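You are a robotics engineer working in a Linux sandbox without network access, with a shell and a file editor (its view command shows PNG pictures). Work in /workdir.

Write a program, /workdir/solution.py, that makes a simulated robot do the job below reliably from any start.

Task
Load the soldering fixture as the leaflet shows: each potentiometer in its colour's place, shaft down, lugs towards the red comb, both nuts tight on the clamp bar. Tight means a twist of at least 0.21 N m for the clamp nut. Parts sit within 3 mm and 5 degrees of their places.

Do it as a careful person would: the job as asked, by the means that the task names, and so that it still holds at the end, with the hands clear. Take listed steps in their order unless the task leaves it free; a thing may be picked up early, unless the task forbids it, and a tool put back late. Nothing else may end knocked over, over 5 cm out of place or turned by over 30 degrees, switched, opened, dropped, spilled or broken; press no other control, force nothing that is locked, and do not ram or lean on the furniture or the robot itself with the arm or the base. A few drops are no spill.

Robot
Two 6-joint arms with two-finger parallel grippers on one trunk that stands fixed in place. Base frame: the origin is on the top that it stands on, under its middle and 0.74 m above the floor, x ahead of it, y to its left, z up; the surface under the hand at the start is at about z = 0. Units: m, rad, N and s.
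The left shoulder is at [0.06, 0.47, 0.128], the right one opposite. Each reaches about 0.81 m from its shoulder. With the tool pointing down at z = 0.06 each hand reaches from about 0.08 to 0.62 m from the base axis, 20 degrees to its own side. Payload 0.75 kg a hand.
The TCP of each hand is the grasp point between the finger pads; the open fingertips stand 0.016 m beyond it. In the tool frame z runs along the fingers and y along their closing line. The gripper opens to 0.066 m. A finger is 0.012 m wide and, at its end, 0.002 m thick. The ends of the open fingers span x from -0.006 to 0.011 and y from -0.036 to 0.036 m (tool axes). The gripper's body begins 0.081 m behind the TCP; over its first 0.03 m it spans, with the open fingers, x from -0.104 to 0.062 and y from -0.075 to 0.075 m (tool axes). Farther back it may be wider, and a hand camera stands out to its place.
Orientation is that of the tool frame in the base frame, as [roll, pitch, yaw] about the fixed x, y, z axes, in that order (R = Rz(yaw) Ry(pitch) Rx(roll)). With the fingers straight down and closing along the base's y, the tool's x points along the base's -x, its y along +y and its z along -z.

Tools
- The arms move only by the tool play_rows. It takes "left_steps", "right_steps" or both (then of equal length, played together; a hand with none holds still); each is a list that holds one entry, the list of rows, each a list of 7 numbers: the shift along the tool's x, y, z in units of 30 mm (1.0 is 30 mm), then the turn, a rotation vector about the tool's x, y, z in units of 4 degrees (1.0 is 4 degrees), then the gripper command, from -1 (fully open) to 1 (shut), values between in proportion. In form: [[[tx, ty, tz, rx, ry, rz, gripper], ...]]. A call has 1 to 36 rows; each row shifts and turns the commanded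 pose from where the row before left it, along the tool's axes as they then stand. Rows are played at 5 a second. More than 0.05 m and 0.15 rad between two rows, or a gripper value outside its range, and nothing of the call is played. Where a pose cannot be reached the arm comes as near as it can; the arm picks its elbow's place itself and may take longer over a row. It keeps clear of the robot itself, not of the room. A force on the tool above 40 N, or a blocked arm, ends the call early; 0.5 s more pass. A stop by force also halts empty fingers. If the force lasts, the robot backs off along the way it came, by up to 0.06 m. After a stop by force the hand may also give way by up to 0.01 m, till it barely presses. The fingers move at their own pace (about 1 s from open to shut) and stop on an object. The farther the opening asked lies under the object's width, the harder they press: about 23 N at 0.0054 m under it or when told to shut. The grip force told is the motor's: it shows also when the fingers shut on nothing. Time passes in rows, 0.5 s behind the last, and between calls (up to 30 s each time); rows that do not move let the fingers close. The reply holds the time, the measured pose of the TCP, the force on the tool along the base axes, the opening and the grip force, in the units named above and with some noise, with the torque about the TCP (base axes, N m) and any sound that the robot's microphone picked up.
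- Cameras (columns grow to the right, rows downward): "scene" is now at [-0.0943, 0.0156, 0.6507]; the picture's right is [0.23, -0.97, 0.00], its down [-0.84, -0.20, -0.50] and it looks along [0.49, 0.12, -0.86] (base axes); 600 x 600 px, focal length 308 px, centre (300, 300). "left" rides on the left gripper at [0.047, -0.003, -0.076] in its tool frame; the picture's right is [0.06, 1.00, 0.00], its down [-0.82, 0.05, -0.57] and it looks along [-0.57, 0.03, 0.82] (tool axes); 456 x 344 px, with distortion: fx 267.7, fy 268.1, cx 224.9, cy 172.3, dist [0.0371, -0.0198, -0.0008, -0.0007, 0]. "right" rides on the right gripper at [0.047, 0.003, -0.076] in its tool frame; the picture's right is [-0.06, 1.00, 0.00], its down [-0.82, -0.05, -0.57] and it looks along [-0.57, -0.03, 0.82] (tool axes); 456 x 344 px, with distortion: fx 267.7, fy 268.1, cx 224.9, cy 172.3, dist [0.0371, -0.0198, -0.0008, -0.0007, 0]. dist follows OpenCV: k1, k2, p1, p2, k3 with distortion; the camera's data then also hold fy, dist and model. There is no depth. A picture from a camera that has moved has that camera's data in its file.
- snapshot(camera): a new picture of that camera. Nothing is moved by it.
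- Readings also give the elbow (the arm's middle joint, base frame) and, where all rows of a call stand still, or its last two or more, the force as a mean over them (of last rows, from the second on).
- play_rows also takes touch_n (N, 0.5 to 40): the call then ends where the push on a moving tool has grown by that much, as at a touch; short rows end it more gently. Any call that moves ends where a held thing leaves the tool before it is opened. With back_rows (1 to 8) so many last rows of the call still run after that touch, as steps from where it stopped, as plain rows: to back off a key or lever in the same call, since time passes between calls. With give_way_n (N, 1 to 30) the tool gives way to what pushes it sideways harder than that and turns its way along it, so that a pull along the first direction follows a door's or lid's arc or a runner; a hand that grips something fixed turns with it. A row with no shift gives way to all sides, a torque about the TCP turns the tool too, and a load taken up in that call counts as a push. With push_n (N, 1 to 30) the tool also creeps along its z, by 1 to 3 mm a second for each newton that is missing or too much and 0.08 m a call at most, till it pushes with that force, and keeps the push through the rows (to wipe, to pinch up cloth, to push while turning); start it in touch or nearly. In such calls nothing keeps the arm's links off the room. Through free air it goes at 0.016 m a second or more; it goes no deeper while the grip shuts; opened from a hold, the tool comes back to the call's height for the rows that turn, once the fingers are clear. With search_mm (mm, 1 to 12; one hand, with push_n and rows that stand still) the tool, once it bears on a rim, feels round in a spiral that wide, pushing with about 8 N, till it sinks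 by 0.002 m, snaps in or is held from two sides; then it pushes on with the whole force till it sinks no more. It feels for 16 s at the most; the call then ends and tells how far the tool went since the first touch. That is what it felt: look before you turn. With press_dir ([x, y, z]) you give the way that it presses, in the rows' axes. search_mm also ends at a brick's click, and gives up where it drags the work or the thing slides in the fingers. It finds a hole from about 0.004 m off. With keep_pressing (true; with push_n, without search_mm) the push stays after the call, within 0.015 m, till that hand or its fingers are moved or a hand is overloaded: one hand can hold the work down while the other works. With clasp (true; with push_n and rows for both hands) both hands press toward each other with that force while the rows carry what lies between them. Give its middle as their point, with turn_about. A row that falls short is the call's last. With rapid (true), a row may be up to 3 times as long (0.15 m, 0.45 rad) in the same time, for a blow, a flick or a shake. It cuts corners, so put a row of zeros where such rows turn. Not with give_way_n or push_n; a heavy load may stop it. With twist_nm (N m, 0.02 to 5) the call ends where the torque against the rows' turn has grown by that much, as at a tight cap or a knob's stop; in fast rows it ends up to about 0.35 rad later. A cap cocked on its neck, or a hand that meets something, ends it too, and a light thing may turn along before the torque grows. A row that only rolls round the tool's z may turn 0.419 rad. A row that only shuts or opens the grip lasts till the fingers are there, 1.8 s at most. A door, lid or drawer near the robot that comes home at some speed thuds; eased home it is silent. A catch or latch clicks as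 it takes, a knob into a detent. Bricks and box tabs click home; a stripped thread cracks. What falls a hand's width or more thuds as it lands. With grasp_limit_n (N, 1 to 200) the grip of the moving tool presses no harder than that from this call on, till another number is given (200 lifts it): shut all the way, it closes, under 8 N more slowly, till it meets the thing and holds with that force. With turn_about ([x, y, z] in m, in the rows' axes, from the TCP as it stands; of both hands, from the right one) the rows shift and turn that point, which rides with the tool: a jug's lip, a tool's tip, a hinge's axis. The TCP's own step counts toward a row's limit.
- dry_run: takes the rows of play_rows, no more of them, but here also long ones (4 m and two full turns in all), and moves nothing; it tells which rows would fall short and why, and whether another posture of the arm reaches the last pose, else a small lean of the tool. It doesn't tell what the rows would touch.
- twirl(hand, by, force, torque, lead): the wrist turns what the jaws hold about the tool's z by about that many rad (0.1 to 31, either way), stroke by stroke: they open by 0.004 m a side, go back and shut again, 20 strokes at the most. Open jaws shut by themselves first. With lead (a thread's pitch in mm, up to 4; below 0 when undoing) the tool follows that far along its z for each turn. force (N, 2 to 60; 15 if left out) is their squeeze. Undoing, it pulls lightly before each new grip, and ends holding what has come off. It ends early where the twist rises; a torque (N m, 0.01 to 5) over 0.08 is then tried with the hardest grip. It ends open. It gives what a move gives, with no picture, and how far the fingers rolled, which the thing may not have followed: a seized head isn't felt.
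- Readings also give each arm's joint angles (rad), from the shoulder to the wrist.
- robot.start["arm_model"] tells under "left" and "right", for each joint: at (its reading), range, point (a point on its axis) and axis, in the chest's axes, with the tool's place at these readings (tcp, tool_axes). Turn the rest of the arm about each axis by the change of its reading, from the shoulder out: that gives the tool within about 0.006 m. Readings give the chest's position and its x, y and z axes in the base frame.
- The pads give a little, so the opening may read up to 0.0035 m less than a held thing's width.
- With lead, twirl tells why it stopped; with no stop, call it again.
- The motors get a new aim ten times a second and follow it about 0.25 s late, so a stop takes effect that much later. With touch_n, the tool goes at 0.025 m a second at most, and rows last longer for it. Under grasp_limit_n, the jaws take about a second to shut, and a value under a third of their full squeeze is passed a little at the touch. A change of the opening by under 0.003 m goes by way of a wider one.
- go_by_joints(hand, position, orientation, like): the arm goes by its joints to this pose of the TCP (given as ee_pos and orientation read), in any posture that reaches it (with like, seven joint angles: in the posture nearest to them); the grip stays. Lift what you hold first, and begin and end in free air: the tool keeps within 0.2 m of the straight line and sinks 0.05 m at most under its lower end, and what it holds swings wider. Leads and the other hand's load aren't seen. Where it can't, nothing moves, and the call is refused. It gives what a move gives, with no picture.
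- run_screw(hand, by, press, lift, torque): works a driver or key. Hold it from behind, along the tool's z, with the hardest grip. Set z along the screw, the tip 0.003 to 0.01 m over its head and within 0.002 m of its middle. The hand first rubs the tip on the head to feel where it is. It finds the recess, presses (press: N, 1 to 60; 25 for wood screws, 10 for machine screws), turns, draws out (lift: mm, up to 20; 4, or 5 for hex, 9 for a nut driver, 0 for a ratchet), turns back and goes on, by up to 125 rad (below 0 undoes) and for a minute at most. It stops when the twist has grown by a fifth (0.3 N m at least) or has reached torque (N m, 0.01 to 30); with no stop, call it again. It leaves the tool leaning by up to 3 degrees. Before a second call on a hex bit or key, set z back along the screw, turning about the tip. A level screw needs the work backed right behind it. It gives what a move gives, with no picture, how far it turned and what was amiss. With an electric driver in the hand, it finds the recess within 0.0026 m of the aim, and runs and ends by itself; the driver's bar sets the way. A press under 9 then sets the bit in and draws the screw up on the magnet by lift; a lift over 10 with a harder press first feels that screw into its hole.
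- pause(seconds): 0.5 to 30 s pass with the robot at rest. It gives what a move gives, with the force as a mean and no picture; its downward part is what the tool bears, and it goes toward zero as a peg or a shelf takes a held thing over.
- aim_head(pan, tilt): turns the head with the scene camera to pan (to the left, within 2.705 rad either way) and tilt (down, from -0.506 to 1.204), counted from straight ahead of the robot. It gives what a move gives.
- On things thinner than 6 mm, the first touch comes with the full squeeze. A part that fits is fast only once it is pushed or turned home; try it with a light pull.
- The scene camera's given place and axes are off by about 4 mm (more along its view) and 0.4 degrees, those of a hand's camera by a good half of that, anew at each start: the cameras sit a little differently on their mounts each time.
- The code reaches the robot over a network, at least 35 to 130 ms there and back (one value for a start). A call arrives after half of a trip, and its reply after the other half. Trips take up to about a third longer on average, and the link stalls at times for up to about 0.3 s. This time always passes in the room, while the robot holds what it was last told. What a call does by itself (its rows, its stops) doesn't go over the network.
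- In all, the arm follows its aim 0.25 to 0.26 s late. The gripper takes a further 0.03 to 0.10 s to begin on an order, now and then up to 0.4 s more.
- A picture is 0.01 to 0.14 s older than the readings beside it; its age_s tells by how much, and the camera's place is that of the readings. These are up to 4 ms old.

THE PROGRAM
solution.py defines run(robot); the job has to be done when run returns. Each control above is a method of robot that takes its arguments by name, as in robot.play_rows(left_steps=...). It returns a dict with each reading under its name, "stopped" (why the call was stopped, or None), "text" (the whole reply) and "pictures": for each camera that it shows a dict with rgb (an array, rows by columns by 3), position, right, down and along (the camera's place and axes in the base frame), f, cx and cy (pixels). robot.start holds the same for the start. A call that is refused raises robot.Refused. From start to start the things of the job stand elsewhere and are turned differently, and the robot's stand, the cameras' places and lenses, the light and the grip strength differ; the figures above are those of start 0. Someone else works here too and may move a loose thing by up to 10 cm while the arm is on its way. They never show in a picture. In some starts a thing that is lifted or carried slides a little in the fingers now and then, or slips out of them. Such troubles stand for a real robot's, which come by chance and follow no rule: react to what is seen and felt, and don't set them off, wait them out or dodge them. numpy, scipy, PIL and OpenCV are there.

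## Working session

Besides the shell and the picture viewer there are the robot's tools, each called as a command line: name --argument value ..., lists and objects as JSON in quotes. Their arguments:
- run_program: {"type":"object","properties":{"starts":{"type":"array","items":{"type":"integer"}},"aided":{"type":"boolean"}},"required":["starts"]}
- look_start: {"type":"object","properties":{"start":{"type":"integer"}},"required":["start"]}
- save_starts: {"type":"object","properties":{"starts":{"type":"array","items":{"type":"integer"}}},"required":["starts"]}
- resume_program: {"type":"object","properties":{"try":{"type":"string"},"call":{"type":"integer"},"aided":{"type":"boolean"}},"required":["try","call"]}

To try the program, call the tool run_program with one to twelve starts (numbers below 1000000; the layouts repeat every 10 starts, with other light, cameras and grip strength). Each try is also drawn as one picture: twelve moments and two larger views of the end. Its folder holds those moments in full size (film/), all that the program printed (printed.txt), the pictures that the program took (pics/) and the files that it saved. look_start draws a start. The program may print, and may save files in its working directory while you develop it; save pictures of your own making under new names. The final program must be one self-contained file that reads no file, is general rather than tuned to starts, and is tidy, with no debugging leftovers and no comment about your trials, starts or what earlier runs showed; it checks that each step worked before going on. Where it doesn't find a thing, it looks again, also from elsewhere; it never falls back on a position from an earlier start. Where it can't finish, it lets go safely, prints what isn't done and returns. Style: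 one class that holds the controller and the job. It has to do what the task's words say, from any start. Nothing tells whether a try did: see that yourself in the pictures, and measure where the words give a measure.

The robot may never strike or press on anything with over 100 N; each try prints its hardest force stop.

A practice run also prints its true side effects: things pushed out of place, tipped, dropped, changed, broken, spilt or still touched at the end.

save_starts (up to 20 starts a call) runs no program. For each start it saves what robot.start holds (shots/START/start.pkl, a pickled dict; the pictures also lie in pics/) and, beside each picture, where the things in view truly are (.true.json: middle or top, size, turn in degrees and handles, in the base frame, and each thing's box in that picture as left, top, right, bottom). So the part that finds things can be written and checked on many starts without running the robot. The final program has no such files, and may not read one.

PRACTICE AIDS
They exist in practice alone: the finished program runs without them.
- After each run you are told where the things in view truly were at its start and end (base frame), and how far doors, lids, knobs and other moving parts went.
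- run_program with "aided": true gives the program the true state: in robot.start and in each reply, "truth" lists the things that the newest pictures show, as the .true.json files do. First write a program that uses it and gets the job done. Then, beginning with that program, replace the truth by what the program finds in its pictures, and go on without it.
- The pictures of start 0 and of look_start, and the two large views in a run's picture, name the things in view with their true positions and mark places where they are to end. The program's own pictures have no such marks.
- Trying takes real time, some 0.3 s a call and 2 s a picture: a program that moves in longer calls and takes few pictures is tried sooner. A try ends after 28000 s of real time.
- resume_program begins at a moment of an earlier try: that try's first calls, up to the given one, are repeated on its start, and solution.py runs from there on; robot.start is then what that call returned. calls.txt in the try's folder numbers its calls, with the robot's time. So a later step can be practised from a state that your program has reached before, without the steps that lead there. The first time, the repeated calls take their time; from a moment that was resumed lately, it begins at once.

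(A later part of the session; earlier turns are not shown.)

```bash
cd /workdir && cat src/20_class.py
```

```text
class FixtureLoader:
    """The controller of both arms and the job."""

    MATCH = 0.55
    ARM_SPREAD = np.r_[np.array([0.7, 0.7, 1.0, 3, 3, 3]) * DEG, [7 * MM] * 3, [0.4 * DEG] * 3]
    PLAY_SPREAD = np.r_[[0.6 * MM] * 3, [0.15 * DEG] * 3]
    MOUNT_SPREAD = np.r_[[2.5 * MM] * 3, [0.25 * DEG] * 3]
    SCENE_SPREAD = np.r_[4 * MM, 4 * MM, 7 * MM, [0.45 * DEG] * 3]

    UPPER_ARM_BULK = bulk([((-15, -60, -30), (30, 60, 310)), ((0, -55, 270), (95, 55, 330))], 400)
    FOREARM_BULK = bulk([((-35, -45, -20), (35, 45, 330))], 60)
    TRUNK_BULK = bulk([((-55, -55, 0), (55, 55, 25)), ((-55, -36, 0), (36, 36, 115)),
                       ((-105, -30, 90), (-10, 30, 270)), ((-170, -30, 270), (-70, 30, 480))], 30)
    BASE_BULK = bulk([((-105, -48, 0), (105, 48, 20)), ((-48, -105, 0), (48, 105, 20)), ((-80, -80, 0), (80, 80, 20)),
                      ((-195, -60, 0), (72, 60, 80)), ((-50, -75, 0), (50, 75, 150))], 15)
    UNKNOWN_POT_BULK = bulk([((-17, -17, 0), (17, 17, 34))])
    WALLS_BULK = bulk([((-900, -900, 0), (-460, 900, 900)), ((-900, 375, 0), (900, 900, 900))], 2000)
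    CLUTTER_BULK = bulk([((-460, 215, 0), (-335, 375, 50)), ((-345, 300, 0), (-225, 375, 50)), ((240, 305, 0), (350, 375, 50)),
                         ((335, 215, 0), (580, 375, 50)), ((450, -130, 0), (900, 140, 14)), ((461, -120, 0), (900, 130, 45)),
                         ((580, 195, 0), (900, 375, 70)), ((580, 230, 0), (900, 375, 270))], 15)

    RISING_LAG = np.array([-2.5, 0, -3.5, -2, -3, -1.5]) * 1e-3
    FALLING_LAG = np.array([2.5, 4, 10.5, 3, 5.5, 3]) * 1e-3
    POSTURES = np.array([(-2.2, 2.2), (-1.2, 1.12), (0.55, 2.95), (-2.0, 2.0), (0.3, 2.08), (-2.85, 2.85)])

    def __init__(self, robot):
        self.robot = robot
        self.shapes = part_shapes()
        self.random = np.random.default_rng(0)
        self.state, self.covariance, self.slots = np.zeros(0), np.zeros((0, 0)), {}
        self.things, self.count = {}, 0
        self.surface = pot_surface()
        self.arms = {hand: self.new_arm(hand) for hand in SIDE}
        self.set_slot("scene", self.SCENE_SPREAD)

    # ------------------------------------------------------------------ kinematics

    def new_arm(self, hand):
        start = self.robot.start
        model = start["arm_model"][hand]
        signs = np.array([-SIDE[hand], 1, 1, -SIDE[hand], 1, -SIDE[hand]])
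        joints = [0, 1, 3, 4, 5, 6]
        self.set_slot(hand, self.ARM_SPREAD)
        self.set_slot(hand + " play", self.PLAY_SPREAD)
        self.set_slot(hand + " mount", self.MOUNT_SPREAD)
        q = signs * np.array(start[hand + "_joint angles"])[joints]
        return SimpleNamespace(
            shoulder=np.add(model["point"][1], start["chest position"]), signs=signs, joints=joints,
            q=q, seen_q=q, aim=q, aim_known=False, rising=np.ones(6, bool), learnt=np.zeros(6),
            grip=-1.0, opening=start[hand + "_opening"],
            mount=inverse(self.read_pose(start, hand)) @ self.picture_pose(start["pictures"][hand]))

    @staticmethod
    def read_pose(reply, hand):
        return frame(reply[hand + "_ee_pos"], Rotation.from_euler("xyz", reply[hand + "_orientation"]).as_rotvec())

    def links(self, hand, q):
        """Frames at the base, shoulder, elbow, forearm, wrist and TCP for these joint angles."""
        base = frame(self.arms[hand].shoulder, (0, 0, q[0]))
        shoulder = base @ spin(y=q[1])
        elbow = shoulder @ frame((ELBOW_OFFSET, 0, UPPER_ARM), (0, q[2], 0))
        forearm = elbow @ spin(z=q[3])
        wrist = forearm @ frame((0, 0, FOREARM), (0, q[4], 0))
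        return base, shoulder, elbow, forearm, wrist, wrist @ frame((0, 0, WRIST_TO_TCP), (0, 0, q[5]))

    def joint_twists(self, hand, q):
        links = self.links(hand, q)
        axes = np.array([link[:3, axis] for link, axis in zip(links, (2, 1, 1, 2, 1, 2))])
        return np.vstack([np.cross([link[:3, 3] for link in links], axes).T, axes.T])

    def solve(self, hand, pose):
        """Joint angles (elbow up, wrist unflipped) that read as this pose, or None out of reach."""
        x, y, z = apply(pose, (0, 0, -WRIST_TO_TCP)) - self.arms[hand].shoulder
        upper, bend = np.hypot(UPPER_ARM, ELBOW_OFFSET), np.arctan2(ELBOW_OFFSET, UPPER_ARM)
        cosine = (x * x + y * y + z * z - upper ** 2 - FOREARM ** 2) / (2 * upper * FOREARM)
        if abs(cosine) > 1:
            return None
        fold = np.arccos(cosine)
        base = np.arctan2(y, x)
        shoulder = np.arctan2(np.hypot(x, y), z) - np.arctan2(FOREARM * np.sin(fold), upper + FOREARM * cosine) - bend
        wrist = inverse(spin(z=base) @ spin(y=shoulder + fold + bend)) @ pose
        return np.array([base, shoulder, fold + bend, np.arctan2(wrist[1, 2], wrist[0, 2]),
                         np.arccos(np.clip(wrist[2, 2], -1, 1)), np.arctan2(wrist[2, 1], -wrist[2, 0])])

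    def footing(self, hand):
        """How the arm stands off the frame that the pictures are measured in."""
        return frame(self.value(hand)[6:9], self.value(hand)[9:])

    def tool(self, hand, q=None):
        """Where the tool truly is at these readings, as far as is known."""
        error, play = self.value(hand), self.value(hand + " play")
        read = self.links(hand, (self.arms[hand].q if q is None else q) + error[:6])[-1]
        return self.footing(hand) @ read @ frame(play[:3], play[3:])

    def joints_for(self, hand, pose):
        """The readings at which the tool truly has this pose, or None."""
        error, play = self.value(hand), self.value(hand + " play")
        q = self.solve(hand, inverse(self.footing(hand)) @ pose @ inverse(frame(play[:3], play[3:])))
        return None if q is None else q - error[:6]

    # ------------------------------------------------------------------ what is known

    def value(self, name):
        return self.state[self.slots[name]]

    def set_slot(self, name, spread):
        """Gives the state a fresh, independent block of unknowns."""
        if name not in self.slots:
            self.slots[name] = slice(len(self.state), len(self.state) + len(spread))
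            self.state = np.pad(self.state, (0, len(spread)))
            self.covariance = np.pad(self.covariance, (0, len(spread)))
        self.state[self.slots[name]] = 0
        self.covariance[self.slots[name]] = self.covariance[:, self.slots[name]] = 0
        self.loosen(name, spread)

    def loosen(self, name, spread, about=None):
        """Adds uncertainty; for a thing it may be given in the axes of a frame that rides on it."""
        root = np.diag(spread) if about is None else adjoint(about) * spread
        self.covariance[self.slots[name], self.slots[name]] += root @ root.T

    def put(self, name, kind, pose, spread, hand=None):
        """Notes a thing at a pose, in the room or in a hand's tool frame; spread is in mm and degrees."""
        self.things[name] = SimpleNamespace(kind=kind, anchor=pose, hand=hand, examined=bool(hand), seated=False)
        self.set_slot(name, in_units(spread))

    def forget(self, name):
        gone = self.slots.pop(name)
        keep = np.delete(np.arange(len(self.state)), gone)
        self.state, self.covariance = self.state[keep], self.covariance[np.ix_(keep, keep)]
        self.slots = {key: slot if slot.start < gone.start else slice(slot.start - 6, slot.stop - 6)
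                      for key, slot in self.slots.items()}
        del self.things[name]

    def named(self, *kinds):
        return [name for name, thing in self.things.items() if thing.kind in kinds]

    def local_pose(self, name):
        return self.things[name].anchor @ frame(self.value(name)[:3], self.value(name)[3:])

    def pose(self, name):
        hand = self.things[name].hand
        return self.tool(hand) @ self.local_pose(name) if hand else self.local_pose(name)

    def tool_twists(self, hand):
        """How each unknown moves the tool."""
        twists = np.zeros((6, len(self.state)))
        twists[:, self.slots[hand]] = np.hstack([self.joint_twists(hand, self.arms[hand].q + self.value(hand)[:6]),
                                                 np.eye(6)])
        twists[:, self.slots[hand + " play"]] = adjoint(self.tool(hand))
        return twists

    def thing_twists(self, name):
        hand = self.things[name].hand
        twists = self.tool_twists(hand) if hand else np.zeros((6, len(self.state)))
        twists[:, self.slots[name]] = adjoint(self.pose(name))
        return twists

    # ------------------------------------------------------------------ cameras

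    @staticmethod
    def picture_pose(picture):
        axes = np.column_stack([picture["right"], picture["down"], picture["along"]])
        return frame(picture["position"], Rotation.from_matrix(axes).as_rotvec())

    def make_view(self, camera, picture):
        rgb = cv2.GaussianBlur(picture["rgb"].astype(np.float32), (0, 0), 0.5)
        sample = rgb[::4, ::4].reshape(-1, 3)
        grey = np.median(sample[(sample.min(axis=1) > 0.65 * sample.max(axis=1)) & (sample[:, 1] >= np.median(sample))], axis=0)
        view = SimpleNamespace(
            camera=camera, rgb=rgb * (140 / grey), noise=0.6 if camera == "scene" else 0.3,
            bias=(0.6, 0.6, 0.6) if camera == "scene" else (0.12, 0.12, 0.25),
            given=self.picture_pose(picture), focal=np.array([picture["f"], picture.get("fy", picture["f"])]),
            centre=np.array([picture["cx"], picture["cy"]]), lens=np.array(picture.get("dist", np.zeros(5)), float))
        for hand, arm in self.arms.items():
            kept = np.exp(-np.abs(arm.q - arm.seen_q) @ [2, 2, 2, 1, 1, 1])
            slot = self.slots[hand + " play"]
            self.state[slot] *= kept
            self.covariance[slot] *= kept
            self.covariance[:, slot] *= kept
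            self.loosen(hand + " play", self.PLAY_SPREAD * np.sqrt(1 - kept ** 2))
            arm.seen_q = arm.q
        return view

    def eye(self, view):
        """The camera's true pose."""
        if view.camera == "scene":
            return view.given @ frame(self.value("scene")[:3], self.value("scene")[3:])
        return self.tool(view.camera) @ self.mount(view.camera)

    def mount(self, hand):
        error = self.value(hand + " mount")
        return self.arms[hand].mount @ frame(error[:3], error[3:])

    def eye_twists(self, view):
        held = view.camera in SIDE
        twists = self.tool_twists(view.camera) if held else np.zeros((6, len(self.state)))
        twists[:, self.slots[view.camera + " mount" if held else "scene"]] = adjoint(self.eye(view))
        return twists

    @staticmethod
    def pixels(view, points):
        """Pixels of points in the camera's frame."""
        flat = np.clip(points[..., :2] / np.maximum(points[..., 2:], 1e-4), -1.5, 1.5)
        x, y = flat[..., 0], flat[..., 1]
        k1, k2, p1, p2, _ = view.lens
        r2 = x * x + y * y
        radial = 1 + k1 * r2 + k2 * r2 * r2
        bent = np.stack([x * radial + 2 * p1 * x * y + p2 * (r2 + 2 * x * x),
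                         y * radial + 2 * p2 * x * y + p1 * (r2 + 2 * y * y)], axis=-1)
        return bent * view.focal + view.centre

    def on_level(self, view, pixels, height):
        """Where the rays through these pixels meet a level plane."""
        flat = cv2.undistortPoints(((np.reshape(pixels, (-1, 1, 2)) - view.centre) / view.focal), np.eye(3), view.lens)
        eye = self.eye(view)
        rays = np.pad(flat[:, 0], ((0, 0), (0, 1)), constant_values=1) @ eye[:3, :3].T
        return eye[:3, 3] + rays * ((height - eye[2, 3]) / np.minimum(rays[:, 2:], -1e-3))

    def free_pixels(self, view, margin=3):
        """The part of a picture that the camera's own fingers leave free."""
        free = np.ones(view.rgb.shape[:2], np.uint8)
        if view.camera in SIDE:
            to_camera = inverse(self.mount(view.camera))
            for s in (-1, 1):
                corners = np.array([(16.5, 20, -28), (8, 0, 16), (-2.8, 0, 16), (-15, 2, -40)]) * MM
                corners[:, 1] = s * (corners[:, 1] + self.arms[view.camera].opening / 2)
                outer, near, far, inner = self.pixels(view, apply(to_camera, corners))
                knuckle = near + (outer - near) * 46 / max(outer[1] - near[1], 1)
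                outline = [near, far, far + 4 * (inner - far), (228 + s * 500, 700), knuckle + (s * 500, -15), knuckle]
                cv2.fillPoly(free, [np.int32(outline)], 0)
        return cv2.erode(free, np.ones((2 * margin + 1,) * 2, np.uint8), borderValue=0)

    def arm_bodies(self, hand, q=None, opening=None):
        """(pose, bulk) of an arm's upper arm, forearm and gripper."""
        q = self.arms[hand].q if q is None else q
        _, shoulder, elbow, *_ = self.footing(hand) @ self.links(hand, q + self.value(hand)[:6])
        opening = self.arms[hand].opening if opening is None else opening
        return [(shoulder, self.UPPER_ARM_BULK), (elbow, self.FOREARM_BULK),
                (self.tool(hand, q), gripper_bulk(round(opening / MM)))]

    def bodies(self, skip):
        """(pose, bulk) of all that is known but the arms and things named in `skip`."""
        found = [(self.pose(name), self.UNKNOWN_POT_BULK if thing.kind in COLOURS and not thing.examined
                  else self.shapes[thing.kind]) for name, thing in self.things.items() if name not in skip]
        found += [(np.eye(4), self.TRUNK_BULK)] + [(self.footing(side) @ shift(*arm.shoulder[:2]), self.BASE_BULK)
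                                                   for side, arm in self.arms.items()]
        return found + [body for hand in SIDE if hand not in skip for body in self.arm_bodies(hand)]

    def hidden(self, origin, points, skip):
        """Which of these points in the room lie behind a known thing or an arm."""
        covered = np.zeros(len(points), bool)
        for pose, body in self.bodies(skip):
            to_local = inverse(pose)
            boxes = body.boxes + np.array([[0.6], [-0.6]]) * MM
            covered |= crossings(apply(to_local, origin), apply(to_local, points), boxes).min(axis=1) < 0.999
        return covered

    def uncovered(self, view, skip=()):
        """The pixels that no arm or known thing covers, but for those in `skip`."""
        free, to_camera = self.free_pixels(view), inverse(self.eye(view))
        for pose, body in self.bodies([view.camera, *skip]):
            for corners in body.boxes:
                points = apply(to_camera @ pose, box(*corners.T))
                if points[:, 2].min() < 0.01 < points[:, 2].max():
                    points = apply(to_camera @ pose, bulk([corners / MM], 15).cloud)
                if len(points := points[points[:, 2] > 0.01]):
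                    cv2.fillConvexPoly(free, cv2.convexHull(np.int32(self.pixels(view, points).round())), 0)
        return free

    # ------------------------------------------------------------------ matching outlines

    def outline(self, view, name):
        """The visible outline of a thing: pixels, outward normals and how the unknowns move them."""
        thing = self.things[name]
        model, eye = self.shapes[thing.kind], self.eye(view)
        relative = inverse(eye) @ self.pose(name)
        origin = inverse(relative)[:3, 3]
        sight = model.at - origin
        index = np.flatnonzero(np.sum(sight * model.face_a, 1) * np.sum(sight * model.face_b, 1) < 0)
        points = apply(relative, model.at[index])
        pixel = self.pixels(view, points)
        along = self.pixels(view, apply(relative, model.at[index] + model.along[index])) - pixel
        outward = unit(np.cross(sight[index], model.along[index]))
        outward *= np.sign(np.sum(outward * (model.face_a + model.face_b)[index], 1))[:, None]
        beside = model.at[index] + outward * np.linalg.norm(sight[index], axis=1)[:, None] * 1.5 / view.focal[0]
        free = self.free_pixels(view) if not thing.kind.startswith("finger") else np.pad(
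            np.ones(np.subtract(view.rgb.shape[:2], 8)), 4)
        column, row = np.clip(pixel.round(), 0, np.subtract(free.shape[::-1], 1)).astype(int).T
        keep = (points[:, 2] > 0.02) & (free[row, column] > 0) & (model.rank[index] < np.linalg.norm(along, axis=1) / 2)
        behind = crossings(origin, beside, model.boxes + np.array([[0.05], [-0.05]]) * MM)
        behind[model.owner[index, None] == np.arange(len(model.boxes))] = np.inf
        keep &= behind.min(axis=1) > np.where(model.owner[index] < 0, 0.98, 2)
        keep[keep] = ~self.hidden(eye[:3, 3], apply(self.pose(name), beside[keep]), [view.camera, name])
        index, points, pixel = index[keep], points[keep], pixel[keep]
        normal = unit(along[keep][:, ::-1] * (1, -1))
        normal *= np.sign(np.sum(normal * (self.pixels(view, apply(relative, beside[keep])) - pixel), 1))[:, None]
        pull = np.column_stack([normal, -np.sum(normal * points[:, :2], 1) / points[:, 2]]) * view.focal[0] / points[:, 2:]
        return SimpleNamespace(name=name, view=view, pixel=pixel, normal=normal, tone=model.tone[index],
                               crosswise=np.abs(unit(model.along[index])[:, 0]) < 0.5,
                               rough=np.hypot(1, KNURL * (thing.kind == "nut") * view.focal[0] / points[:, 2]),
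                               rows=np.hstack([pull, np.cross(points, pull)]),
                               twists=adjoint(inverse(eye)) @ (self.thing_twists(name) - self.eye_twists(view)))

    def scan(self, edge, reach):
        """Reads the picture across each outline point: offsets, how well a sharp edge fits there, and its steepness."""
        offsets = np.arange(-reach - 5, reach + 5.1, 0.5)
        grid = edge.pixel[:, None] + offsets[:, None] * edge.normal[:, None]
        sideways = 0.7 * edge.normal[:, None, ::-1] * (1, -1)
        rgb = sum(cv2.remap(edge.view.rgb, np.float32(grid + k * sideways), None, cv2.INTER_LINEAR,
                            borderMode=cv2.BORDER_REPLICATE) for k in (-1, 0, 1)) / 3
        fits = np.zeros((len(grid), len(offsets) - 18))
        for tone in set(edge.tone):
            level = tone_of(rgb[edge.tone == tone], tone)
            step, slope = level[:, 6:-12] - level[:, 12:-6], level[:, :-18] - level[:, 18:]
            fits[edge.tone == tone] = step - np.maximum(slope - step, 0) * 0.6
        if not self.things[edge.name].kind.startswith("finger"):
            fits *= cv2.remap(self.free_pixels(edge.view, 2), np.float32(grid[:, 9:-9]), None, cv2.INTER_NEAREST)
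        return offsets[9:-9], fits, np.linalg.norm(rgb[:, 10:-8] - rgb[:, 8:-10], axis=2)

    def find_edges(self, edge, limit):
        """Sets each outline point's distance to the edge that it most likely is, and the trust in that."""
        spread = np.sqrt(np.sum(edge.rows @ (edge.twists @ self.covariance @ edge.twists.T) * edge.rows, 1))
        spread = np.maximum(np.minimum(spread, limit), edge.rough)
        offsets, fits, steep = self.scan(edge, int(2.5 * spread.max() + 1))
        peak = np.zeros(steep.shape, bool)
        peak[:, 1:-1] = (steep[:, 1:-1] >= steep[:, :-2]) & (steep[:, 1:-1] > steep[:, 2:])
        score = peak * np.clip(fits, 0, 0.8) * np.exp(-0.25 * (offsets / spread[:, None]) ** 2)
        rows, best = np.arange(len(score)), np.clip(score.argmax(axis=1), 1, len(offsets) - 2)
        before, at, after = (steep[rows, best + k] for k in (-1, 0, 1))
        edge.gap = offsets[best] + 0.25 * np.clip((before - after) / np.minimum(before - 2 * at + after, -1e-6), -1, 1)
        edge.trust = peak[rows, best] * np.clip(fits[rows, best] * 4 - 0.6, 0, 1)
        edge.spread = spread

    def search(self, edges):
        """Moves the state to the best of many draws from its uncertainty, for outlines that may be far off."""
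        values, vectors = np.linalg.eigh(self.covariance)
        root = vectors * np.sqrt(np.maximum(values, 0))
        moves = [edge.rows @ edge.twists @ root for edge in edges]
        _, sizes, basis = np.linalg.svd(np.vstack(moves), full_matrices=False)
        basis = basis[sizes > 0.7 * np.sqrt(sum(map(len, moves)))]
        if not len(basis):
            return
        moves = [move @ basis.T for move in moves]
        scans = [self.scan(edge, int(min(3.5 * np.linalg.norm(move, axis=1).max() + 3, 70))) for edge, move in zip(edges, moves)]
        draws, width = self.random.normal(size=(1500, len(basis))) * 1.2, 1.0
        for _ in range(7):
            score = -0.004 * np.sum(draws ** 2, axis=1)
            for move, (offsets, fits, _) in zip(moves, scans):
                blur = max(0.6 * width * np.sqrt(np.mean(np.sum(move ** 2, 1))), 1)
                thin = slice(None, None, len(move) // 120 + 1)
                field = cv2.GaussianBlur(np.clip(fits[thin], 0, 0.7), (int(3 * blur) * 2 + 1, 1), blur) * max(blur / 3, 1)
                place = np.clip((draws @ move[thin].T - offsets[0]) * 2, 0, len(offsets) - 1).round().astype(int)
                score += field[np.arange(len(field)), place].mean(axis=1) * len(move) / sum(map(len, moves))
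            best = draws[np.argsort(-score)[:30]]
            width *= 0.55
            draws = np.vstack([best, np.repeat(best, 25, axis=0) + self.random.normal(size=(750, len(basis))) * width * 0.6])
        self.state = self.state + root @ (best[0] @ basis)

    def outlines(self, views, names):
        found = [self.outline(view, name) for view in views for name in names if self.in_sight(view, name)]
        return [edge for edge in found if len(edge.pixel) >= 10]

    def in_sight(self, view, name):
        if view.camera == "scene" and self.things[name].kind in COLOURS:
            return False
        points = apply(inverse(self.eye(view)) @ self.pose(name), self.shapes[self.things[name].kind].at[::7])
        pixels = self.pixels(view, points[points[:, 2] > 0.02])
        return np.any(np.all((pixels > 0) & (pixels < view.rgb.shape[1::-1]), axis=1))

    def refine(self, views, names, prior):
        """One robust Kalman update from the outlines; returns the new covariance and each thing's matching share."""
        spread = self.covariance
        edges, posterior = [], spread
        for limit in (4, 3, 1.5, 1):
            edges = self.outlines(views, names)
            for edge in edges:
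                self.find_edges(edge, limit)
            origin = self.state.copy()
            for cut in (2.5, 1.6, 1.0, 1.0):
                information, pull = np.zeros_like(spread), np.zeros(len(prior))
                for edge in edges:
                    edge.miss = edge.gap - edge.rows @ (edge.twists @ (self.state - origin))
                    weight = edge.trust * np.clip(1 - (edge.miss / (cut * (edge.spread + 0.3))) ** 2, 0, 1) ** 2
                    weight /= edge.view.noise ** 2 * (1 + len(weight) / 80)
                    bias = np.column_stack([edge.normal, np.ones(len(weight))]) * edge.view.bias
                    weighted = edge.rows.T * weight
                    weighted -= weighted @ bias @ np.linalg.solve(np.eye(3) + bias.T * weight @ bias, bias.T * weight)
                    information += edge.twists.T @ (weighted @ edge.rows) @ edge.twists
                    pull += edge.twists.T @ (weighted @ (edge.gap + edge.rows @ (edge.twists @ (origin - prior))))
                posterior = np.linalg.solve(np.eye(len(prior)) + spread @ information, spread)
                self.state = prior + posterior @ pull
        self.edges = edges
        return (posterior + posterior.T) / 2, {name: self.share([edge for edge in edges if edge.name == name])
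                                               for name in dict.fromkeys(edge.name for edge in edges)}

    def share(self, edges):
        """The share of one thing's outline that matches; a bar's long edges do not make up for its ends."""
        hits = np.concatenate([(edge.trust > 0.2) & (np.abs(edge.miss) < edge.rough) for edge in edges])
        ends = hits[np.concatenate([edge.crosswise for edge in edges])]
        return min(hits.mean(), ends.mean() + 0.25 if self.things[edges[0].name].kind in BARS and len(ends) > 12 else 1)

    def fit(self, views, names, *searches):
        """Refines the state from these pictures, after a wide search for each group of things in `searches`.

        Returns the matching share of each thing in sight. Things that match badly leave the state as it is.
        """
        prior = self.state.copy()
        for group in searches:
            if edges := self.outlines(views, group):
                self.search(edges)
        covariance, match = self.refine(views, names, prior)
        good = [name for name in match if match[name] >= self.MATCH]
        if not good:
            self.state, covariance = prior, self.covariance
        elif len(good) < len(match):
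            covariance, again = self.refine(views, good, prior)
            match.update(again)
        self.covariance = covariance
        return match

    def fit_fingers(self, view):
        """Finds how the hand's camera sits, from the open fingers."""
        names = [f"finger{s}" for s in (-1, 1)]
        for name, s in zip(names, (-1, 1)):
            self.put(name, name, shift(y=s * self.arms[view.camera].opening / 2), [0.1, 0.1, 0.1, 0.2, 0.2, 0.2], view.camera)
        match = self.fit([view], names, names)
        for name in names:
            self.forget(name)
        return min(match.values(), default=0)
```

```bash
cd /workdir && cat src/25_find.py src/30_motion.py
```

```text
    # ------------------------------------------------------------------ finding things

    def on_bench(self, points, margin=0.0):
        x, y = apply(inverse(self.pose("plate")), points).T[:2] / MM
        return (BENCH_X[0] + margin < x) & (x < BENCH_X[1] - margin) & (BENCH_Y[0] + margin < y) & (y < BENCH_Y[1] - margin)

    def plan_view(self, view, height, skip):
        """The picture laid on a level plane in cells of 2 mm: colours, which cells show, and where they are."""
        x, y = np.meshgrid(np.arange(-0.12, 0.7, 2 * MM), np.arange(-0.42, 0.68, 2 * MM))
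        cells = np.stack([x, y, np.full_like(x, height)], axis=-1)
        pixels = np.float32(self.pixels(view, apply(inverse(self.eye(view)), cells)))
        shown = cv2.remap(self.uncovered(view, skip), pixels, None, cv2.INTER_NEAREST) > 0
        if "plate" in self.things:
            shown &= self.on_bench(cells.reshape(-1, 3), -30).reshape(x.shape)
        return cv2.remap(view.rgb, pixels, None, cv2.INTER_LINEAR), shown, cells

    def pattern(self, kind, rgb, table):
        """Spots on a block (x and y in mm, weight) and a field over the plan view on which they add up where it lies."""
        if kind == "nest":
            dark = tone_of(rgb, "dark")
            spots = [(x, 0, 1 / 14) for x in (-STUD_X, *PLACES_X[:-1], STUD_X)]
            spots += [(x + s * 8.8, -11.5, 1 / 45) for x in PLACES_X for s in ENDS]
            return np.array(spots), np.clip(5 * (cv2.GaussianBlur(dark, (0, 0), 0.8) - cv2.GaussianBlur(dark, (0, 0), 2.5)), -0.5, 1)
        low, high = self.shapes[kind].boxes[0] / MM
        x, y = np.meshgrid(np.arange(low[0] - 13, high[0] + 14, 2), np.arange(low[1] - 13, high[1] + 14, 2))
        outside = np.maximum.reduce([low[0] - x, x - high[0], low[1] - y, y - high[1]])
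        weights = (outside < 0) / np.sum(outside < 0) - (outside > 4) / np.sum(outside > 4)
        tone = {"plate": "dark", "rack": "wood", "comb": "red", "clamp": "orange"}[kind]
        field = 1.3 * (tone_of(rgb, tone) - tone_of(table, tone))
        if kind == "clamp":
            field -= 2 * np.maximum(tone_of(rgb, "red") - 0.6, 0)
        if kind == "comb":
            field -= np.maximum(tone_of(rgb, "green") + 0.6, 0)
        return np.column_stack([x.ravel(), y.ravel(), weights.ravel()]), np.clip(field, 0, 1)

    def best_pattern(self, view, kind, yaws):
        """The score and level pose at which a block's pattern fits best."""
        height = self.shapes[kind].boxes[0, 1, 2] * (1 if kind == "nest" else 0.8)
        rgb, shown, cells = self.plan_view(view, height, [kind, *self.named("nut", *COLOURS)])
        spots, field = self.pattern(kind, rgb, np.median(rgb[shown], axis=0))
        best = (-np.inf, None)
        for yaw in yaws:
            kernel = np.zeros((221, 221), np.float32)
            column, row = (apply(spin(z=yaw), spots * (0.5, 0.5, 0))[:, :2] + 110).round().astype(int).T
            np.add.at(kernel, (row, column), spots[:, 2])
            scores = cv2.filter2D(np.float32(field * shown), -1, kernel, borderType=cv2.BORDER_CONSTANT)
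            _, score, _, (column, row) = cv2.minMaxLoc(scores)
            if score > best[0]:
                best = (score, frame((*cells[row, column, :2], 0), (0, 0, yaw)))
        return best

    def find_block(self, view, kind):
        """Looks for the plate, the rack or a bar anywhere in the picture and notes it if its outline fits there."""
        yaws = {"plate": np.arange(-130, -50, 2), "nest": np.arange(0, 360, 1.5)}.get(kind, np.arange(-90, 90, 2.5))
        score, pose = self.best_pattern(view, kind, yaws * DEG)
        self.put(kind, kind, pose, [4, 4, 0.05, 0.05, 0.05, 1.2])
        if score < 0.25 or self.fit([view], [kind], [kind]).get(kind, 0) < self.MATCH:
            self.forget(kind)
        return kind in self.things

    def find_leaflet(self, view):
        """The leaflet leans behind the plate; its outline tells just where."""
        self.put("leaflet", "leaflet", self.pose("plate") @ frame((0, 0.175, 0), (-30 * DEG, 0, 0)), [14, 14, 2, 0.5, 0.3, 2])
        before = self.state.copy(), self.covariance.copy()
        seen = self.fit([view], ["leaflet"], ["leaflet"]).get("leaflet", 0) >= self.MATCH
        pose = self.pose("leaflet") @ shift(y=0 if seen else -0.015)
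        self.state, self.covariance = before
        self.put("leaflet", "leaflet", pose, [0] * 6)

    def new_name(self, kind):
        self.count += 1
        return f"{kind} {self.count}"

    def colour_spots(self, view, colour):
        """Pixels of the patches of this colour that have a potentiometer's size and lie on the bench."""
        strength = tone_of(view.rgb, colour)
        mask = np.uint8(strength > 0.26)
        clear = self.uncovered(view, [name for name in self.things if name != "leaflet"])
        _, labels, stats, centres = cv2.connectedComponentsWithStats(cv2.morphologyEx(mask, cv2.MORPH_CLOSE, np.ones((2, 2))))
        points = self.on_level(view, centres, 0.02)
        depth = apply(inverse(self.eye(view)), points)[:, 2]
        sizes = stats[:, 4] / (0.016 * view.focal[0] / depth) ** 2
        for label in np.flatnonzero(sizes[1:] > 8) + 1:
            cv2.fillConvexPoly(clear, cv2.convexHull(cv2.findNonZero(np.uint8(labels == label))), 0)
        return [centres[k] for k in range(1, len(centres))
                if 0.25 < sizes[k] < 4.5 and strength[labels == k].max() > 0.38 and stats[k, 4] >= 5 and clear[labels == k].mean() > 0.8
                and self.on_bench(points[k]) and (view.camera == "scene" or depth[k] < 0.45)]

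    def pot_pixel(self, view, name):
        """Where a potentiometer's body should show, and its size there."""
        point = apply(inverse(self.eye(view)) @ self.pose(name), (0, 0, 0.026))
        return self.pixels(view, point), 0.016 * view.focal[0] / max(point[2], 0.02)

    def spot_pots(self, view):
        """Notes the potentiometers that are new in this picture and forgets the loose ones that have gone."""
        for colour in COLOURS:
            spots = self.colour_spots(view, colour)
            strength = tone_of(view.rgb, colour)
            for name in self.named(colour):
                thing, (pixel, size) = self.things[name], self.pot_pixel(view, name)
                reach = size * (0.75 if thing.examined else 1.5)
                near = [k for k, spot in enumerate(spots) if np.linalg.norm(spot - pixel) < reach]
                if near:
                    spots.pop(min(near, key=lambda k: np.linalg.norm(spots[k] - pixel)))
                elif not thing.hand and not thing.seated and size > 5 and self.shows(view, name, pixel, 1.5 * size):
                    if cv2.getRectSubPix(strength, (int(size),) * 2, tuple(pixel)).max() < 0.3:
                        self.forget(name)
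            for point in self.on_level(view, spots, 0.02) if spots else ():
                self.put(self.new_name(colour), colour, shift(*point[:2]), [6, 6, 6, 1, 1, 1])

    def shows(self, view, name, pixel, radius):
        """Whether nothing else known covers the picture round this pixel."""
        free = np.float32(self.uncovered(view, [name, "plate"]))
        inside = np.all((pixel > radius) & (pixel < np.subtract(free.shape[::-1], radius)))
        return inside and cv2.getRectSubPix(free, (int(radius) + 1,) * 2, tuple(pixel)).min() > 0.5

    def spot_nuts(self, view):
        """Notes the dark discs of a nut's size that are new in this picture."""
        rgb, shown, cells = self.plan_view(view, 0.011, self.named(*COLOURS))
        light = np.where(shown, rgb.max(axis=2), np.median(rgb[shown]))
        radius = np.hypot(*np.meshgrid(*[np.arange(-26, 27, 2)] * 2))
        inner, ring = radius < 12.5, np.abs(radius - 22) < 3.5
        score = cv2.filter2D(np.log(light + 8), -1, ring / ring.sum() - inner / inner.sum(), borderType=cv2.BORDER_REPLICATE)
        score = np.pad(score[13:-13, 13:-13], 13)
        while score.max() > 0.35:
            row, column = np.unravel_index(score.argmax(), score.shape)
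            cv2.circle(score, (int(column), int(row)), 12, 0, -1)
            patch = light[row - 13:row + 14, column - 13:column + 14]
            if np.percentile(patch[inner], 88) < 0.68 * np.percentile(patch[ring], 30) and self.on_bench(cells[row, column]):
                name = self.new_name("nut")
                self.put(name, "nut", shift(*cells[row, column, :2]), [3, 3, 0.05, 0.05, 0.05, 0.05])
                if self.fit([view], [name], [name]).get(name, 0) < self.MATCH:
                    self.forget(name)

    def pot_evidence(self, view, name):
        """For each pixel, how much it speaks for body, disc, lug board and bare metal."""
        rgb = view.rgb
        coloured = np.clip(8 * (tone_of(rgb, self.things[name].kind) - 0.33), -2, 2)
        light = np.log(rgb.mean(axis=2) + 8)
        size = int(self.pot_pixel(view, name)[1])
        around = np.log(cv2.medianBlur(np.uint8(rgb.mean(axis=2).clip(0, 255)), 2 * size + 1) + 8.0)
        brown = np.minimum(tone_of(rgb, "red"), tone_of(rgb, "wood"))
        board = np.clip(12 * (brown - 0.07), -1.2, 3) * np.clip((110 - rgb[..., 1]) / 30, -0.3, 1) ** (brown > 0.07)
        metal = np.clip(8 * cv2.GaussianBlur(np.abs(light - around), (0, 0), size / 25) - 0.5, -0.5, 0.7)
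        metal = np.where(np.ptp(rgb, axis=2) > 0.22 * rgb.max(axis=2), -0.5, metal)
        pale = np.clip(5 * (light - np.log(100)), -1.5, 0.7) - np.maximum(coloured, 0)
        fields = np.stack([coloured, pale, board, metal]) * self.uncovered(view, [name, "plate", "rack", *self.named(*COLOURS)])
        return np.pad(fields, ((0, 0), (1, 1), (1, 1)))

    def pot_scores(self, view, evidence, turns, centres):
        """How well each guess at a potentiometer's turn and body centre explains the picture."""
        eye, surface = self.eye(view), self.surface
        origin = np.einsum("hji,hj->hi", turns, eye[:3, 3] - centres)
        sight = origin[:, None] - surface.points
        facing = np.maximum(np.einsum("hpi,pi->hp", unit(sight), surface.normals), 0)
        half = np.array([7.7, 7.7, 5.7]) * MM
        low, high = (-half - surface.points) / (sight + 1e-9), (half - surface.points) / (sight + 1e-9)
        enter, leave = np.minimum(low, high).max(axis=2), np.maximum(low, high).min(axis=2)
        points = (surface.points @ turns.transpose(0, 2, 1) + centres[:, None] - eye[:3, 3]) @ eye[:3, :3]
        column, row = np.clip(self.pixels(view, points).round() + 1, 0, np.subtract(evidence.shape[:0:-1], 1)).astype(int).T
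        weights = facing * ((enter > leave) | (leave < 0)) * surface.areas / points[..., 2] ** 2
        return np.sum(weights * evidence[surface.looks, row.T, column.T], axis=1) * view.focal[0] ** 2

    def identify(self, views, name):
        """Finds how a potentiometer stands or lies, from close pictures. True if one pose fits them."""
        view, colour = views[-1], self.things[name].kind
        pixel, size = self.pot_pixel(view, name)
        spots = [spot for spot in self.colour_spots(view, colour) if np.linalg.norm(spot - pixel) < 1.6 * size]
        if not spots:
            return False
        pixel = min(spots, key=lambda spot: np.linalg.norm(spot - pixel))
        rests = [(spin(), 26), (spin(x=np.pi), 6), (spin(x=-np.pi / 2), 8), (spin(y=np.pi / 2), 8), (spin(y=-np.pi / 2), 8),
                 (spin(x=125 * DEG), 13), (spin(x=45 * DEG), 17)]
        evidence = [self.pot_evidence(each, name) for each in views]

        def scores(turns, centres):
            return sum(self.pot_scores(*pair, turns, centres) for pair in zip(views, evidence)) / size ** 2

        ray = unit(self.on_level(view, pixel, 0)[0] - self.eye(view)[:3, 3])
        found = []
        for rest, height in rests:
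            yaws = np.arange(0, 360, 10) * DEG
            turns = np.tile([(spin(z=yaw) @ rest)[:3, :3] for yaw in yaws], (3, 1, 1))
            centres = np.repeat([self.on_level(view, pixel, (height + up) * MM)[0] for up in (0, 12, 26)], len(yaws), axis=0)
            for width in (1, 0.7, 0.45, 0.3):
                best = np.argsort(-scores(turns, centres))[:8]
                turns, centres = np.repeat(turns[best], 12, axis=0), np.repeat(centres[best], 12, axis=0)
                noise = self.random.normal(size=(len(turns), 7)) * width * (np.arange(len(turns)) % 12 > 0)[:, None]
                turns = Rotation.from_rotvec(noise[:, :3] * 7 * DEG).as_matrix() @ turns
                centres = centres + noise[:, 3:6] * 0.8 * MM + noise[:, 6:] * ray * 5 * MM
            score = scores(turns, centres)
            best = np.argmax(score)
            pose = frame(centres[best], Rotation.from_matrix(turns[best]).as_rotvec()) @ shift(z=-0.026)
            lowest = apply(pose, self.shapes[colour].cloud)[:, 2].min()
            found.append((score[best] - 0.02 * min(abs(lowest) / MM, 10), pose))
        found.sort(key=lambda pair: -pair[0])
        self.ranking = found
        return self.settle_pot(views, name, found[0][1])

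    def settle_pot(self, views, name, guess):
        """Sharpens a potentiometer's pose, and sets it square if it may as well rest flat on the table."""
        colour, model = self.things[name].kind, self.shapes[self.things[name].kind]
        self.put(name, colour, guess, [0] * 6)
        self.loosen(name, in_units([3, 3, 3, 7, 7, 7]), shift(z=0.026))
        before = self.state.copy(), self.covariance.copy()
        match = self.fit(views, [name], [name]).get(name, 0)
        free, pose = (self.state, self.covariance), self.pose(name)
        axis, centre = np.argmax(np.abs(pose[2, :3])), apply(pose, (0, 0, 0.026))
        up = pose[:3, axis] * np.sign(pose[2, axis])
        square = shift(*centre) @ frame(turn=unit(np.cross(up, (0, 0, 1))) * np.arccos(min(up[2], 1))) @ shift(*-centre) @ pose
        lowest = apply(square, model.cloud)[:, 2].min()
        square = shift(*self.on_level(views[-1], self.pot_pixel(views[-1], name)[0], centre[2] - lowest)[0] - centre) @ square
        if up[2] > np.cos(20 * DEG) and abs(lowest) < 9 * MM and distance(square, model, merged(self.bodies([*SIDE, name]))) > -MM:
            self.state, self.covariance = before
            level = np.arange(3) != axis
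            self.put(name, colour, square, np.r_[np.where(level, 2, 0.1), np.where(level, 0.2, 3)])
            if self.fit(views, [name], [name]).get(name, 0) >= max(self.MATCH, match - 0.06):
                match = 1
            else:
                (self.state, self.covariance), self.things[name].anchor = free, guess
        if match < self.MATCH:
            self.put(name, colour, shift(*centre[:2]), [6, 6, 6, 1, 1, 1])
        self.things[name].examined = match >= self.MATCH
        return self.things[name].examined

    # ------------------------------------------------------------------ moving

    def note(self, reply):
        """Takes in a reply's readings; the fine TCP position sharpens the coarsely rounded angles."""
        for hand, arm in self.arms.items():
            q = arm.signs * np.array(reply[hand + "_joint angles"])[arm.joints]
            read, tcp, twists = self.read_pose(reply, hand), self.links(hand, q)[-1], self.joint_twists(hand, q)
            rows = np.vstack([12 * (twists[:3] + np.cross(twists[3:].T, tcp[:3, 3]).T), twists[3:], np.eye(6)])
            misses = np.r_[12 * (read - tcp)[:3, 3], turn_of(read @ inverse(tcp)), np.zeros(6)]
            arm.q = q + np.linalg.lstsq(rows, misses, rcond=None)[0]
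            arm.opening, arm.push = reply[hand + "_opening"], reply[hand + "_wrist_force"][2]
        return reply

    def play(self, hand, aims):
        """Commands these joint angles, one set a row; a row that would be too long is split."""
        arm = self.arms[hand]
        rows, ends = [], []
        for aim in aims:
            start = ends[-1] if ends else arm.aim
            step = inverse(self.links(hand, start)[-1]) @ self.links(hand, aim)[-1]
            parts = int(max(np.linalg.norm(step[:3, 3]) / 0.046, np.linalg.norm(turn_of(step)) / 0.14)) + 1
            for part in range(1, parts + 1):
                before = ends[-1] if ends else arm.aim
                ends.append(start + (aim - start) * part / parts)
                step = inverse(self.links(hand, before)[-1]) @ self.links(hand, ends[-1])[-1]
                rows.append([*(step[:3, 3] / 0.03).tolist(), *(turn_of(step) / (4 * DEG)).tolist(), arm.grip])
        for first in range(0, len(rows), 36):
            reply = self.note(self.robot.play_rows(**{hand + "_steps": [rows[first:first + 36]]}))
            arm.aim = ends[first:first + 36][-1]
            if reply["stopped"] or "out of reach" in reply["text"]:
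                arm.aim, arm.aim_known = arm.q.copy(), False
                raise RuntimeError(f"the {hand} arm stopped: {reply['stopped'] or 'out of reach'}")

    def regain_aim(self, hand):
        """Gives the arm an aim that is known exactly, about where it is; for free air."""
        arm = self.arms[hand]
        arm.aim = arm.q - (self.lag(hand, arm.q, True) + self.lag(hand, arm.q, False)) / 2
        pose = self.links(hand, arm.aim)[-1]
        readings = np.zeros(7)
        readings[arm.joints] = arm.signs * arm.aim
        self.note(self.robot.go_by_joints(hand=hand, position=pose[:3, 3].tolist(), like=readings.tolist(),
                                          orientation=Rotation.from_matrix(pose[:3, :3]).as_euler("xyz").tolist()))
        arm.aim_known = True

    def lag(self, hand, q, rising):
        """How far each joint comes to rest off its aim, by the way that it came; the shoulder's grows with its load."""
        _, shoulder, elbow, _, wrist, tcp = self.links(hand, np.r_[0, q[1:]])
        lever = np.dot((0.3, 0.45, 0.25), [link[0, 3] - shoulder[0, 3] for link in (elbow, wrist, tcp)])
        sag = np.eye(6)[1] * max(lever, 0.08)
        weight = np.array([0, 0.008, 0.014, 0, 0, 0]) * (self.load_of(hand) == "nest")
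        return self.arms[hand].learnt + weight + np.where(rising, self.RISING_LAG + 0.015 * sag, self.FALLING_LAG + 0.108 * sag)

    def slack(self, hand):
        """How far each joint's aim has to go before the joint turns back."""
        return self.lag(hand, self.arms[hand].q, False) - self.lag(hand, self.arms[hand].q, True)

    def glide(self, hand, path, touching=False):
        """Drives the joints along a path of one set of angles a row, and learns their lag unless they may touch."""
        arm = self.arms[hand]
        q, aim, rising, slack = arm.q, arm.aim, arm.rising, self.slack(hand)
        aims, moved = [], np.zeros(6, bool)
        for goal in path:
            moving = np.abs(goal - q) > np.where((goal > q) == rising, 1e-4, 0.05 * slack)
            turning = moving & ((goal > q) != rising)
            rising = rising ^ turning
            if turning.any():
                aim = np.where(turning, q - self.lag(hand, q, rising), aim)
                aims.append(aim)
            q = np.where(moving, goal, q)
            aim = np.where(moving, q - self.lag(hand, q, rising), aim)
            aims.append(aim)
            moved |= moving
        arm.rising = rising
        self.play(hand, aims)
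        if not touching:
            surprise = moved * (arm.q - arm.aim - self.lag(hand, arm.q, rising))
            arm.learnt = arm.learnt + 0.5 * np.clip(surprise, -0.02, 0.02)

    def line(self, hand, pose, pace=0.012, touching=False):
        """Moves the tool straight to a pose nearby."""
        start = self.tool(hand)
        step, turn = (pose - start)[:3, 3], turn_of(inverse(start) @ pose)
        rows = max(np.linalg.norm(step), 0.15 * np.linalg.norm(turn)) / pace
        path = [self.joints_for(hand, shift(*share * step) @ start @ frame(turn=share * turn)) for share in ramp(rows)]
        if any(q is None for q in path):
            raise RuntimeError(f"the {hand} hand cannot reach along a line")
        self.glide(hand, path, touching)

    def grip(self, hand, opening):
        """Opens the fingers so far, or shuts them for an opening of zero."""
        arm = self.arms[hand]
        arm.grip = 1 - 2 * opening / FULL_OPENING
        self.play(hand, [arm.aim])

    def rates(self, hand, key):
        """How each joint moves a frame that rides on the tool, in that frame's axes."""
        to_key = inverse(self.tool(hand) @ key) @ self.footing(hand)
        return adjoint(to_key) @ self.joint_twists(hand, self.arms[hand].q + self.value(hand)[:6])

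    def correction(self, hand, key, goal, tolerance):
        """Joint steps that bring a frame on the tool to a goal. A joint stays if moving it would blur more than
        it mends, as after a turn back."""
        arm, slack, scale = self.arms[hand], self.slack(hand), in_units(tolerance)
        rows = self.rates(hand, key) / scale[:, None]
        wanted = twist_of(inverse(self.tool(hand) @ key) @ goal) / scale
        options = []
        for used in map(np.array, product((False, True), repeat=6)):
            step = np.zeros(6)
            step[used] = np.linalg.lstsq(rows[:, used], wanted, rcond=None)[0]
            blur = used * np.where((step > 0) == arm.rising, 8e-4, 1.2e-3 + 0.06 * slack)
            options.append((np.sum((wanted - rows @ step) ** 2) + np.sum((rows * blur) ** 2) + used.any(), step))
        return min(options, key=lambda option: option[0])[1]

    def settle(self, hand, key, goal, tolerance):
        """Nudges the joints till a frame on the tool is about at a goal."""
        for _ in range(4):
            step = self.correction(hand, key, goal, tolerance)
            if not step.any():
                break
            self.glide(hand, [self.arms[hand].q + step])
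```

```bash
cd /workdir && cat src/35_plan.py src/40_look.py
```

```text
    # ------------------------------------------------------------------ keeping clear

    def reach(self, hand, pose):
        """Joint angles for this tool pose, or None if there are none that work well."""
        q = self.joints_for(hand, pose)
        return q if q is not None and np.all((self.POSTURES[:, 0] < q) & (q < self.POSTURES[:, 1])) else None

    def radius(self, hand, pose):
        return np.linalg.norm((pose[:3, 3] - self.arms[hand].shoulder)[:2])

    def load_of(self, hand):
        return next((name for name, thing in self.things.items() if thing.hand == hand), None)

    def room(self, hand, skip=()):
        """What this arm must not meet: the walls alone, and everything."""
        bench = self.pose("plate") if "plate" in self.things else shift(z=-2)
        walls = [(bench, self.WALLS_BULK)]
        return merged(walls), merged(walls + [(bench, self.CLUTTER_BULK)] + self.bodies([hand, self.load_of(hand), *skip]))

    def gaps(self, hand, q, room, opening, load=None):
        """How clear the arm's links and the hand with its load are of the room, and how high the hand is."""
        upper_arm, forearm, gripper = self.arm_bodies(hand, q, opening)
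        carried = [gripper] + ([(gripper[0] @ self.local_pose(load), self.shapes[self.things[load].kind])] if load else [])
        return np.array([min(distance(*upper_arm, room[0]), distance(*forearm, room[1])),
                         min(distance(*body, room[1]) for body in carried),
                         min(apply(pose, body.cloud)[:, 2].min() for pose, body in carried)])

    def rows_between(self, hand, start, goal):
        """How many rows a move by the joints takes."""
        step = inverse(self.links(hand, start)[-1]) @ self.links(hand, goal)[-1]
        return max(np.linalg.norm(step[:3, 3]) / 0.04, np.linalg.norm(turn_of(step)) / 0.125, np.abs(goal - start).max() / 0.135)

    def waypoints(self, hand, start, goal):
        """Places to pass through: above both ends, farther in and out, and in the open between them."""
        found = []
        for q, out, up in product((start, goal), (0, 0.05, 0.12, -0.06, -0.14), (0.025, 0.07, 0.15)):
            found.append(self.reach(hand, shift(out * np.cos(q[0]), out * np.sin(q[0]), up) @ self.tool(hand, q)))
        for share, radius, height in product((0, 0.5, 1), (0.3, 0.42), (0.15, 0.27)):
            base = start[0] + share * (goal[0] - start[0])
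            place = (*self.arms[hand].shoulder[:2] + radius * np.array([np.cos(base), np.sin(base)]), height)
            if (q := self.reach(hand, tool_down(place, base))) is not None:
                found += [np.r_[q[:5], roll] for roll in {0: [start[5]], 1: [goal[5]]}.get(share, [start[5], goal[5]])]
        farthest = max(LIFTING_REACH, self.radius(hand, self.tool(hand, goal)) + MM) if self.load_of(hand) == "nest" else np.inf
        return [q for q in found if q is not None and self.radius(hand, self.tool(hand, q)) < farthest]

    def route(self, hand, goal, opening, margin):
        """The quickest chain of joint moves to a goal that keeps a margin (less near its ends), or None."""
        start, room, load = self.arms[hand].q, self.room(hand), self.load_of(hand)
        ends = [(self.tool(hand, q)[:3, 3], self.gaps(hand, q, room, opening, load)) for q in (start, goal)]

        def clear(q):
            place = self.tool(hand, q)[:3, 3]
            need = np.min([gaps - MM + 12 * margin * np.linalg.norm(place - end) * np.array([0.3, 1, 3]) for end, gaps in ends]
                          + [(margin, margin, 0.036 + margin)], axis=0)
            return np.all(self.gaps(hand, q, room, opening, load) >= need)

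        def passable(a, b):
            count = int(self.rows_between(hand, a, b) * 2.5) + 3
            shares = sorted((np.arange(count) + 0.5) / count, key=lambda share: share * count * 0.618 % 1)
            return all(clear(a + (b - a) * share) for share in [0.03, 0.97, *shares])

        if passable(start, goal):
            return [start, goal]
        nodes = [start, goal, *filter(clear, self.waypoints(hand, start, goal))]
        costs = np.array([[self.rows_between(hand, a, b) + 3 for b in nodes] for a in nodes])
        costs[0, 1], passed = np.inf, set()
        while (before := dijkstra(costs, indices=0, return_predecessors=True)[1])[1] >= 0:
            chain = [1]
            while chain[0]:
                chain.insert(0, before[chain[0]])
            for edge in set(zip(chain, chain[1:])) - passed:
                if not passable(nodes[edge[0]], nodes[edge[1]]):
                    costs[edge] = costs[edge[::-1]] = np.inf
                    break
                passed.add(edge)
            else:
                return [nodes[index] for index in chain]
        return None

    def travel(self, hand, pose, opening=None):
        """Brings the tool to a pose by a clear way; an empty hand may change its opening meanwhile."""
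        arm = self.arms[hand]
        if not arm.aim_known:
            self.regain_aim(hand)
        goal = self.joints_for(hand, pose)
        widest = max(arm.opening, opening or 0)
        chains = (self.route(hand, goal, widest, margin) for margin in (0.018, 0.009, 0.004) if goal is not None)
        if not (chain := next(filter(None, chains), None)):
            raise RuntimeError(f"the {hand} arm has no clear way")
        if opening:
            arm.grip = 1 - 2 * opening / FULL_OPENING
        care = 1.6 if self.load_of(hand) == "nest" else 1
        self.glide(hand, [a + (b - a) * share for a, b in zip(chain, chain[1:])
                          for share in ramp(max(care * self.rows_between(hand, a, b), 1.1))])
        if opening and abs(arm.opening - opening) > 1.5 * MM:
            self.grip(hand, opening)

    def park(self, hand):
        """Takes an arm to its side, out of the other's way and the head's view."""
        pose = tool_down((0.33, 0.42 * SIDE[hand], 0.28), 0)
        if np.abs(twist_of(inverse(self.tool(hand)) @ pose) / in_units([40, 40, 40, 20, 20, 20])).max() > 1:
            self.travel(hand, pose)

    # ------------------------------------------------------------------ looking

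    def view(self, camera):
        return self.make_view(camera, self.robot.snapshot(camera=camera)["pictures"][camera])

    def look(self, views, name=None):
        """Fits everything known to these pictures, with a wider search for one thing."""
        names = [each for each, thing in self.things.items()
                 if thing.kind != "leaflet" and (thing.examined or thing.kind not in COLOURS)]
        large = [each for each in self.named("plate", "rack", *BARS) if each != name and not self.things[each].hand]
        return self.fit(views, names, large, [name] if name else [])

    def face(self, hand, point, span, headings=range(0, 360, 30), leans=(0, 15, -15, 30, -30, 45), skip=()):
        """Brings a hand's camera to see a point from a distance, in the open part of its picture."""
        sight = self.mount(hand)[:3, 3] + span * np.array([-np.sin(17 * DEG), 0, np.cos(17 * DEG)])
        options, room = [], self.room(hand)
        for heading, lean, farther in product(headings, leans, (0, 0.035, 0.08)):
            pose = tool_down(point, heading * DEG, lean * DEG) @ shift(*-sight * (1 + farther / span))
            if (q := self.reach(hand, pose)) is not None:
                cost = self.rows_between(hand, self.arms[hand].q, q) + abs(lean - leans[0]) / 2 + farther / 0.003
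                options.append((cost, q, pose))
        for _, q, pose in sorted(options, key=lambda option: option[0]):
            if np.all(self.gaps(hand, q, room, FULL_OPENING) > (0.012, 0.02, 0.05)) and not self.hidden(
                    (pose @ self.mount(hand))[:3, 3], np.array([point]), [hand, *skip])[0]:
                return self.travel(hand, pose, FULL_OPENING)
        raise RuntimeError(f"the {hand} camera has no clear view")

    def calibrate(self, hand):
        """Looks at the bench in several postures, so that the arm's errors become known."""
        plate = self.pose("plate")
        if hand == "left":
            plans = [((-170, -25), 0.3, 0, 0), ((-160, -25), 0.22, -90, 15), ((-160, -25), 0.19, 60, -15), ((150, -25), 0.2, -60, 20)]
        else:
            plans = [((230, -50), 0.3, 60, 0), ((170, -30), 0.22, 90, 20), ((270, -60), 0.2, 0, -10), ((250, -90), 0.2, 160, 0)]
        good = 0
        for place, span, heading, lean in plans:
            self.face(hand, apply(plate, np.array([*place, 30]) * MM), span, [heading + turn for turn in (0, 30, -30, 60, -60)],
                      [lean + more for more in (0, 15, -15, 30)], self.named(*COLOURS, "nut"))
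            view = self.view(hand)
            large = self.named("plate", "rack", *BARS)
            good += max(self.fit([view], large + self.named("nut"), large).values(), default=0) > 0.7
        if good < 2:
            raise RuntimeError(f"the {hand} camera's pictures do not fit the bench")

    def survey(self):
        """Looks over the bench from the head: notes the parts that are new or have moved, forgets those gone."""
        view = self.view("scene")
        match = self.look([view])
        for kind in BARS:
            if kind not in self.things or not self.things[kind].seated:
                self.find_block(view, kind)
        for name in self.named("nut"):
            if not self.things[name].seated and match.get(name, 0) < 0.7:
                self.forget(name)
        self.spot_pots(view)
        self.spot_nuts(view)

    def examine(self, name):
        """Finds how a potentiometer stands, from close by, and does the same for its neighbours."""
        centre = apply(self.pose(name), (0, 0, 0.026))
        hand = "left" if np.linalg.norm((centre - self.arms["left"].shoulder)[:2]) < 0.62 else "right"
        self.park(self.other(hand))
        self.things[name].examined = False
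        self.face(hand, centre, 0.145, skip=self.named(*COLOURS))
        view = self.view(hand)
        self.look([view])
        self.spot_pots(view)
        for each in self.named(*COLOURS):
            pixel, size = self.pot_pixel(view, each)
            if not self.things[each].examined and (each == name or size > 21 and self.shows(view, each, pixel, 2 * size)):
                self.identify([view], each)
        if name not in self.things or not self.things[name].examined:
            if name in self.things:
                self.forget(name)
            raise RuntimeError("a potentiometer was not where it had been seen")
```

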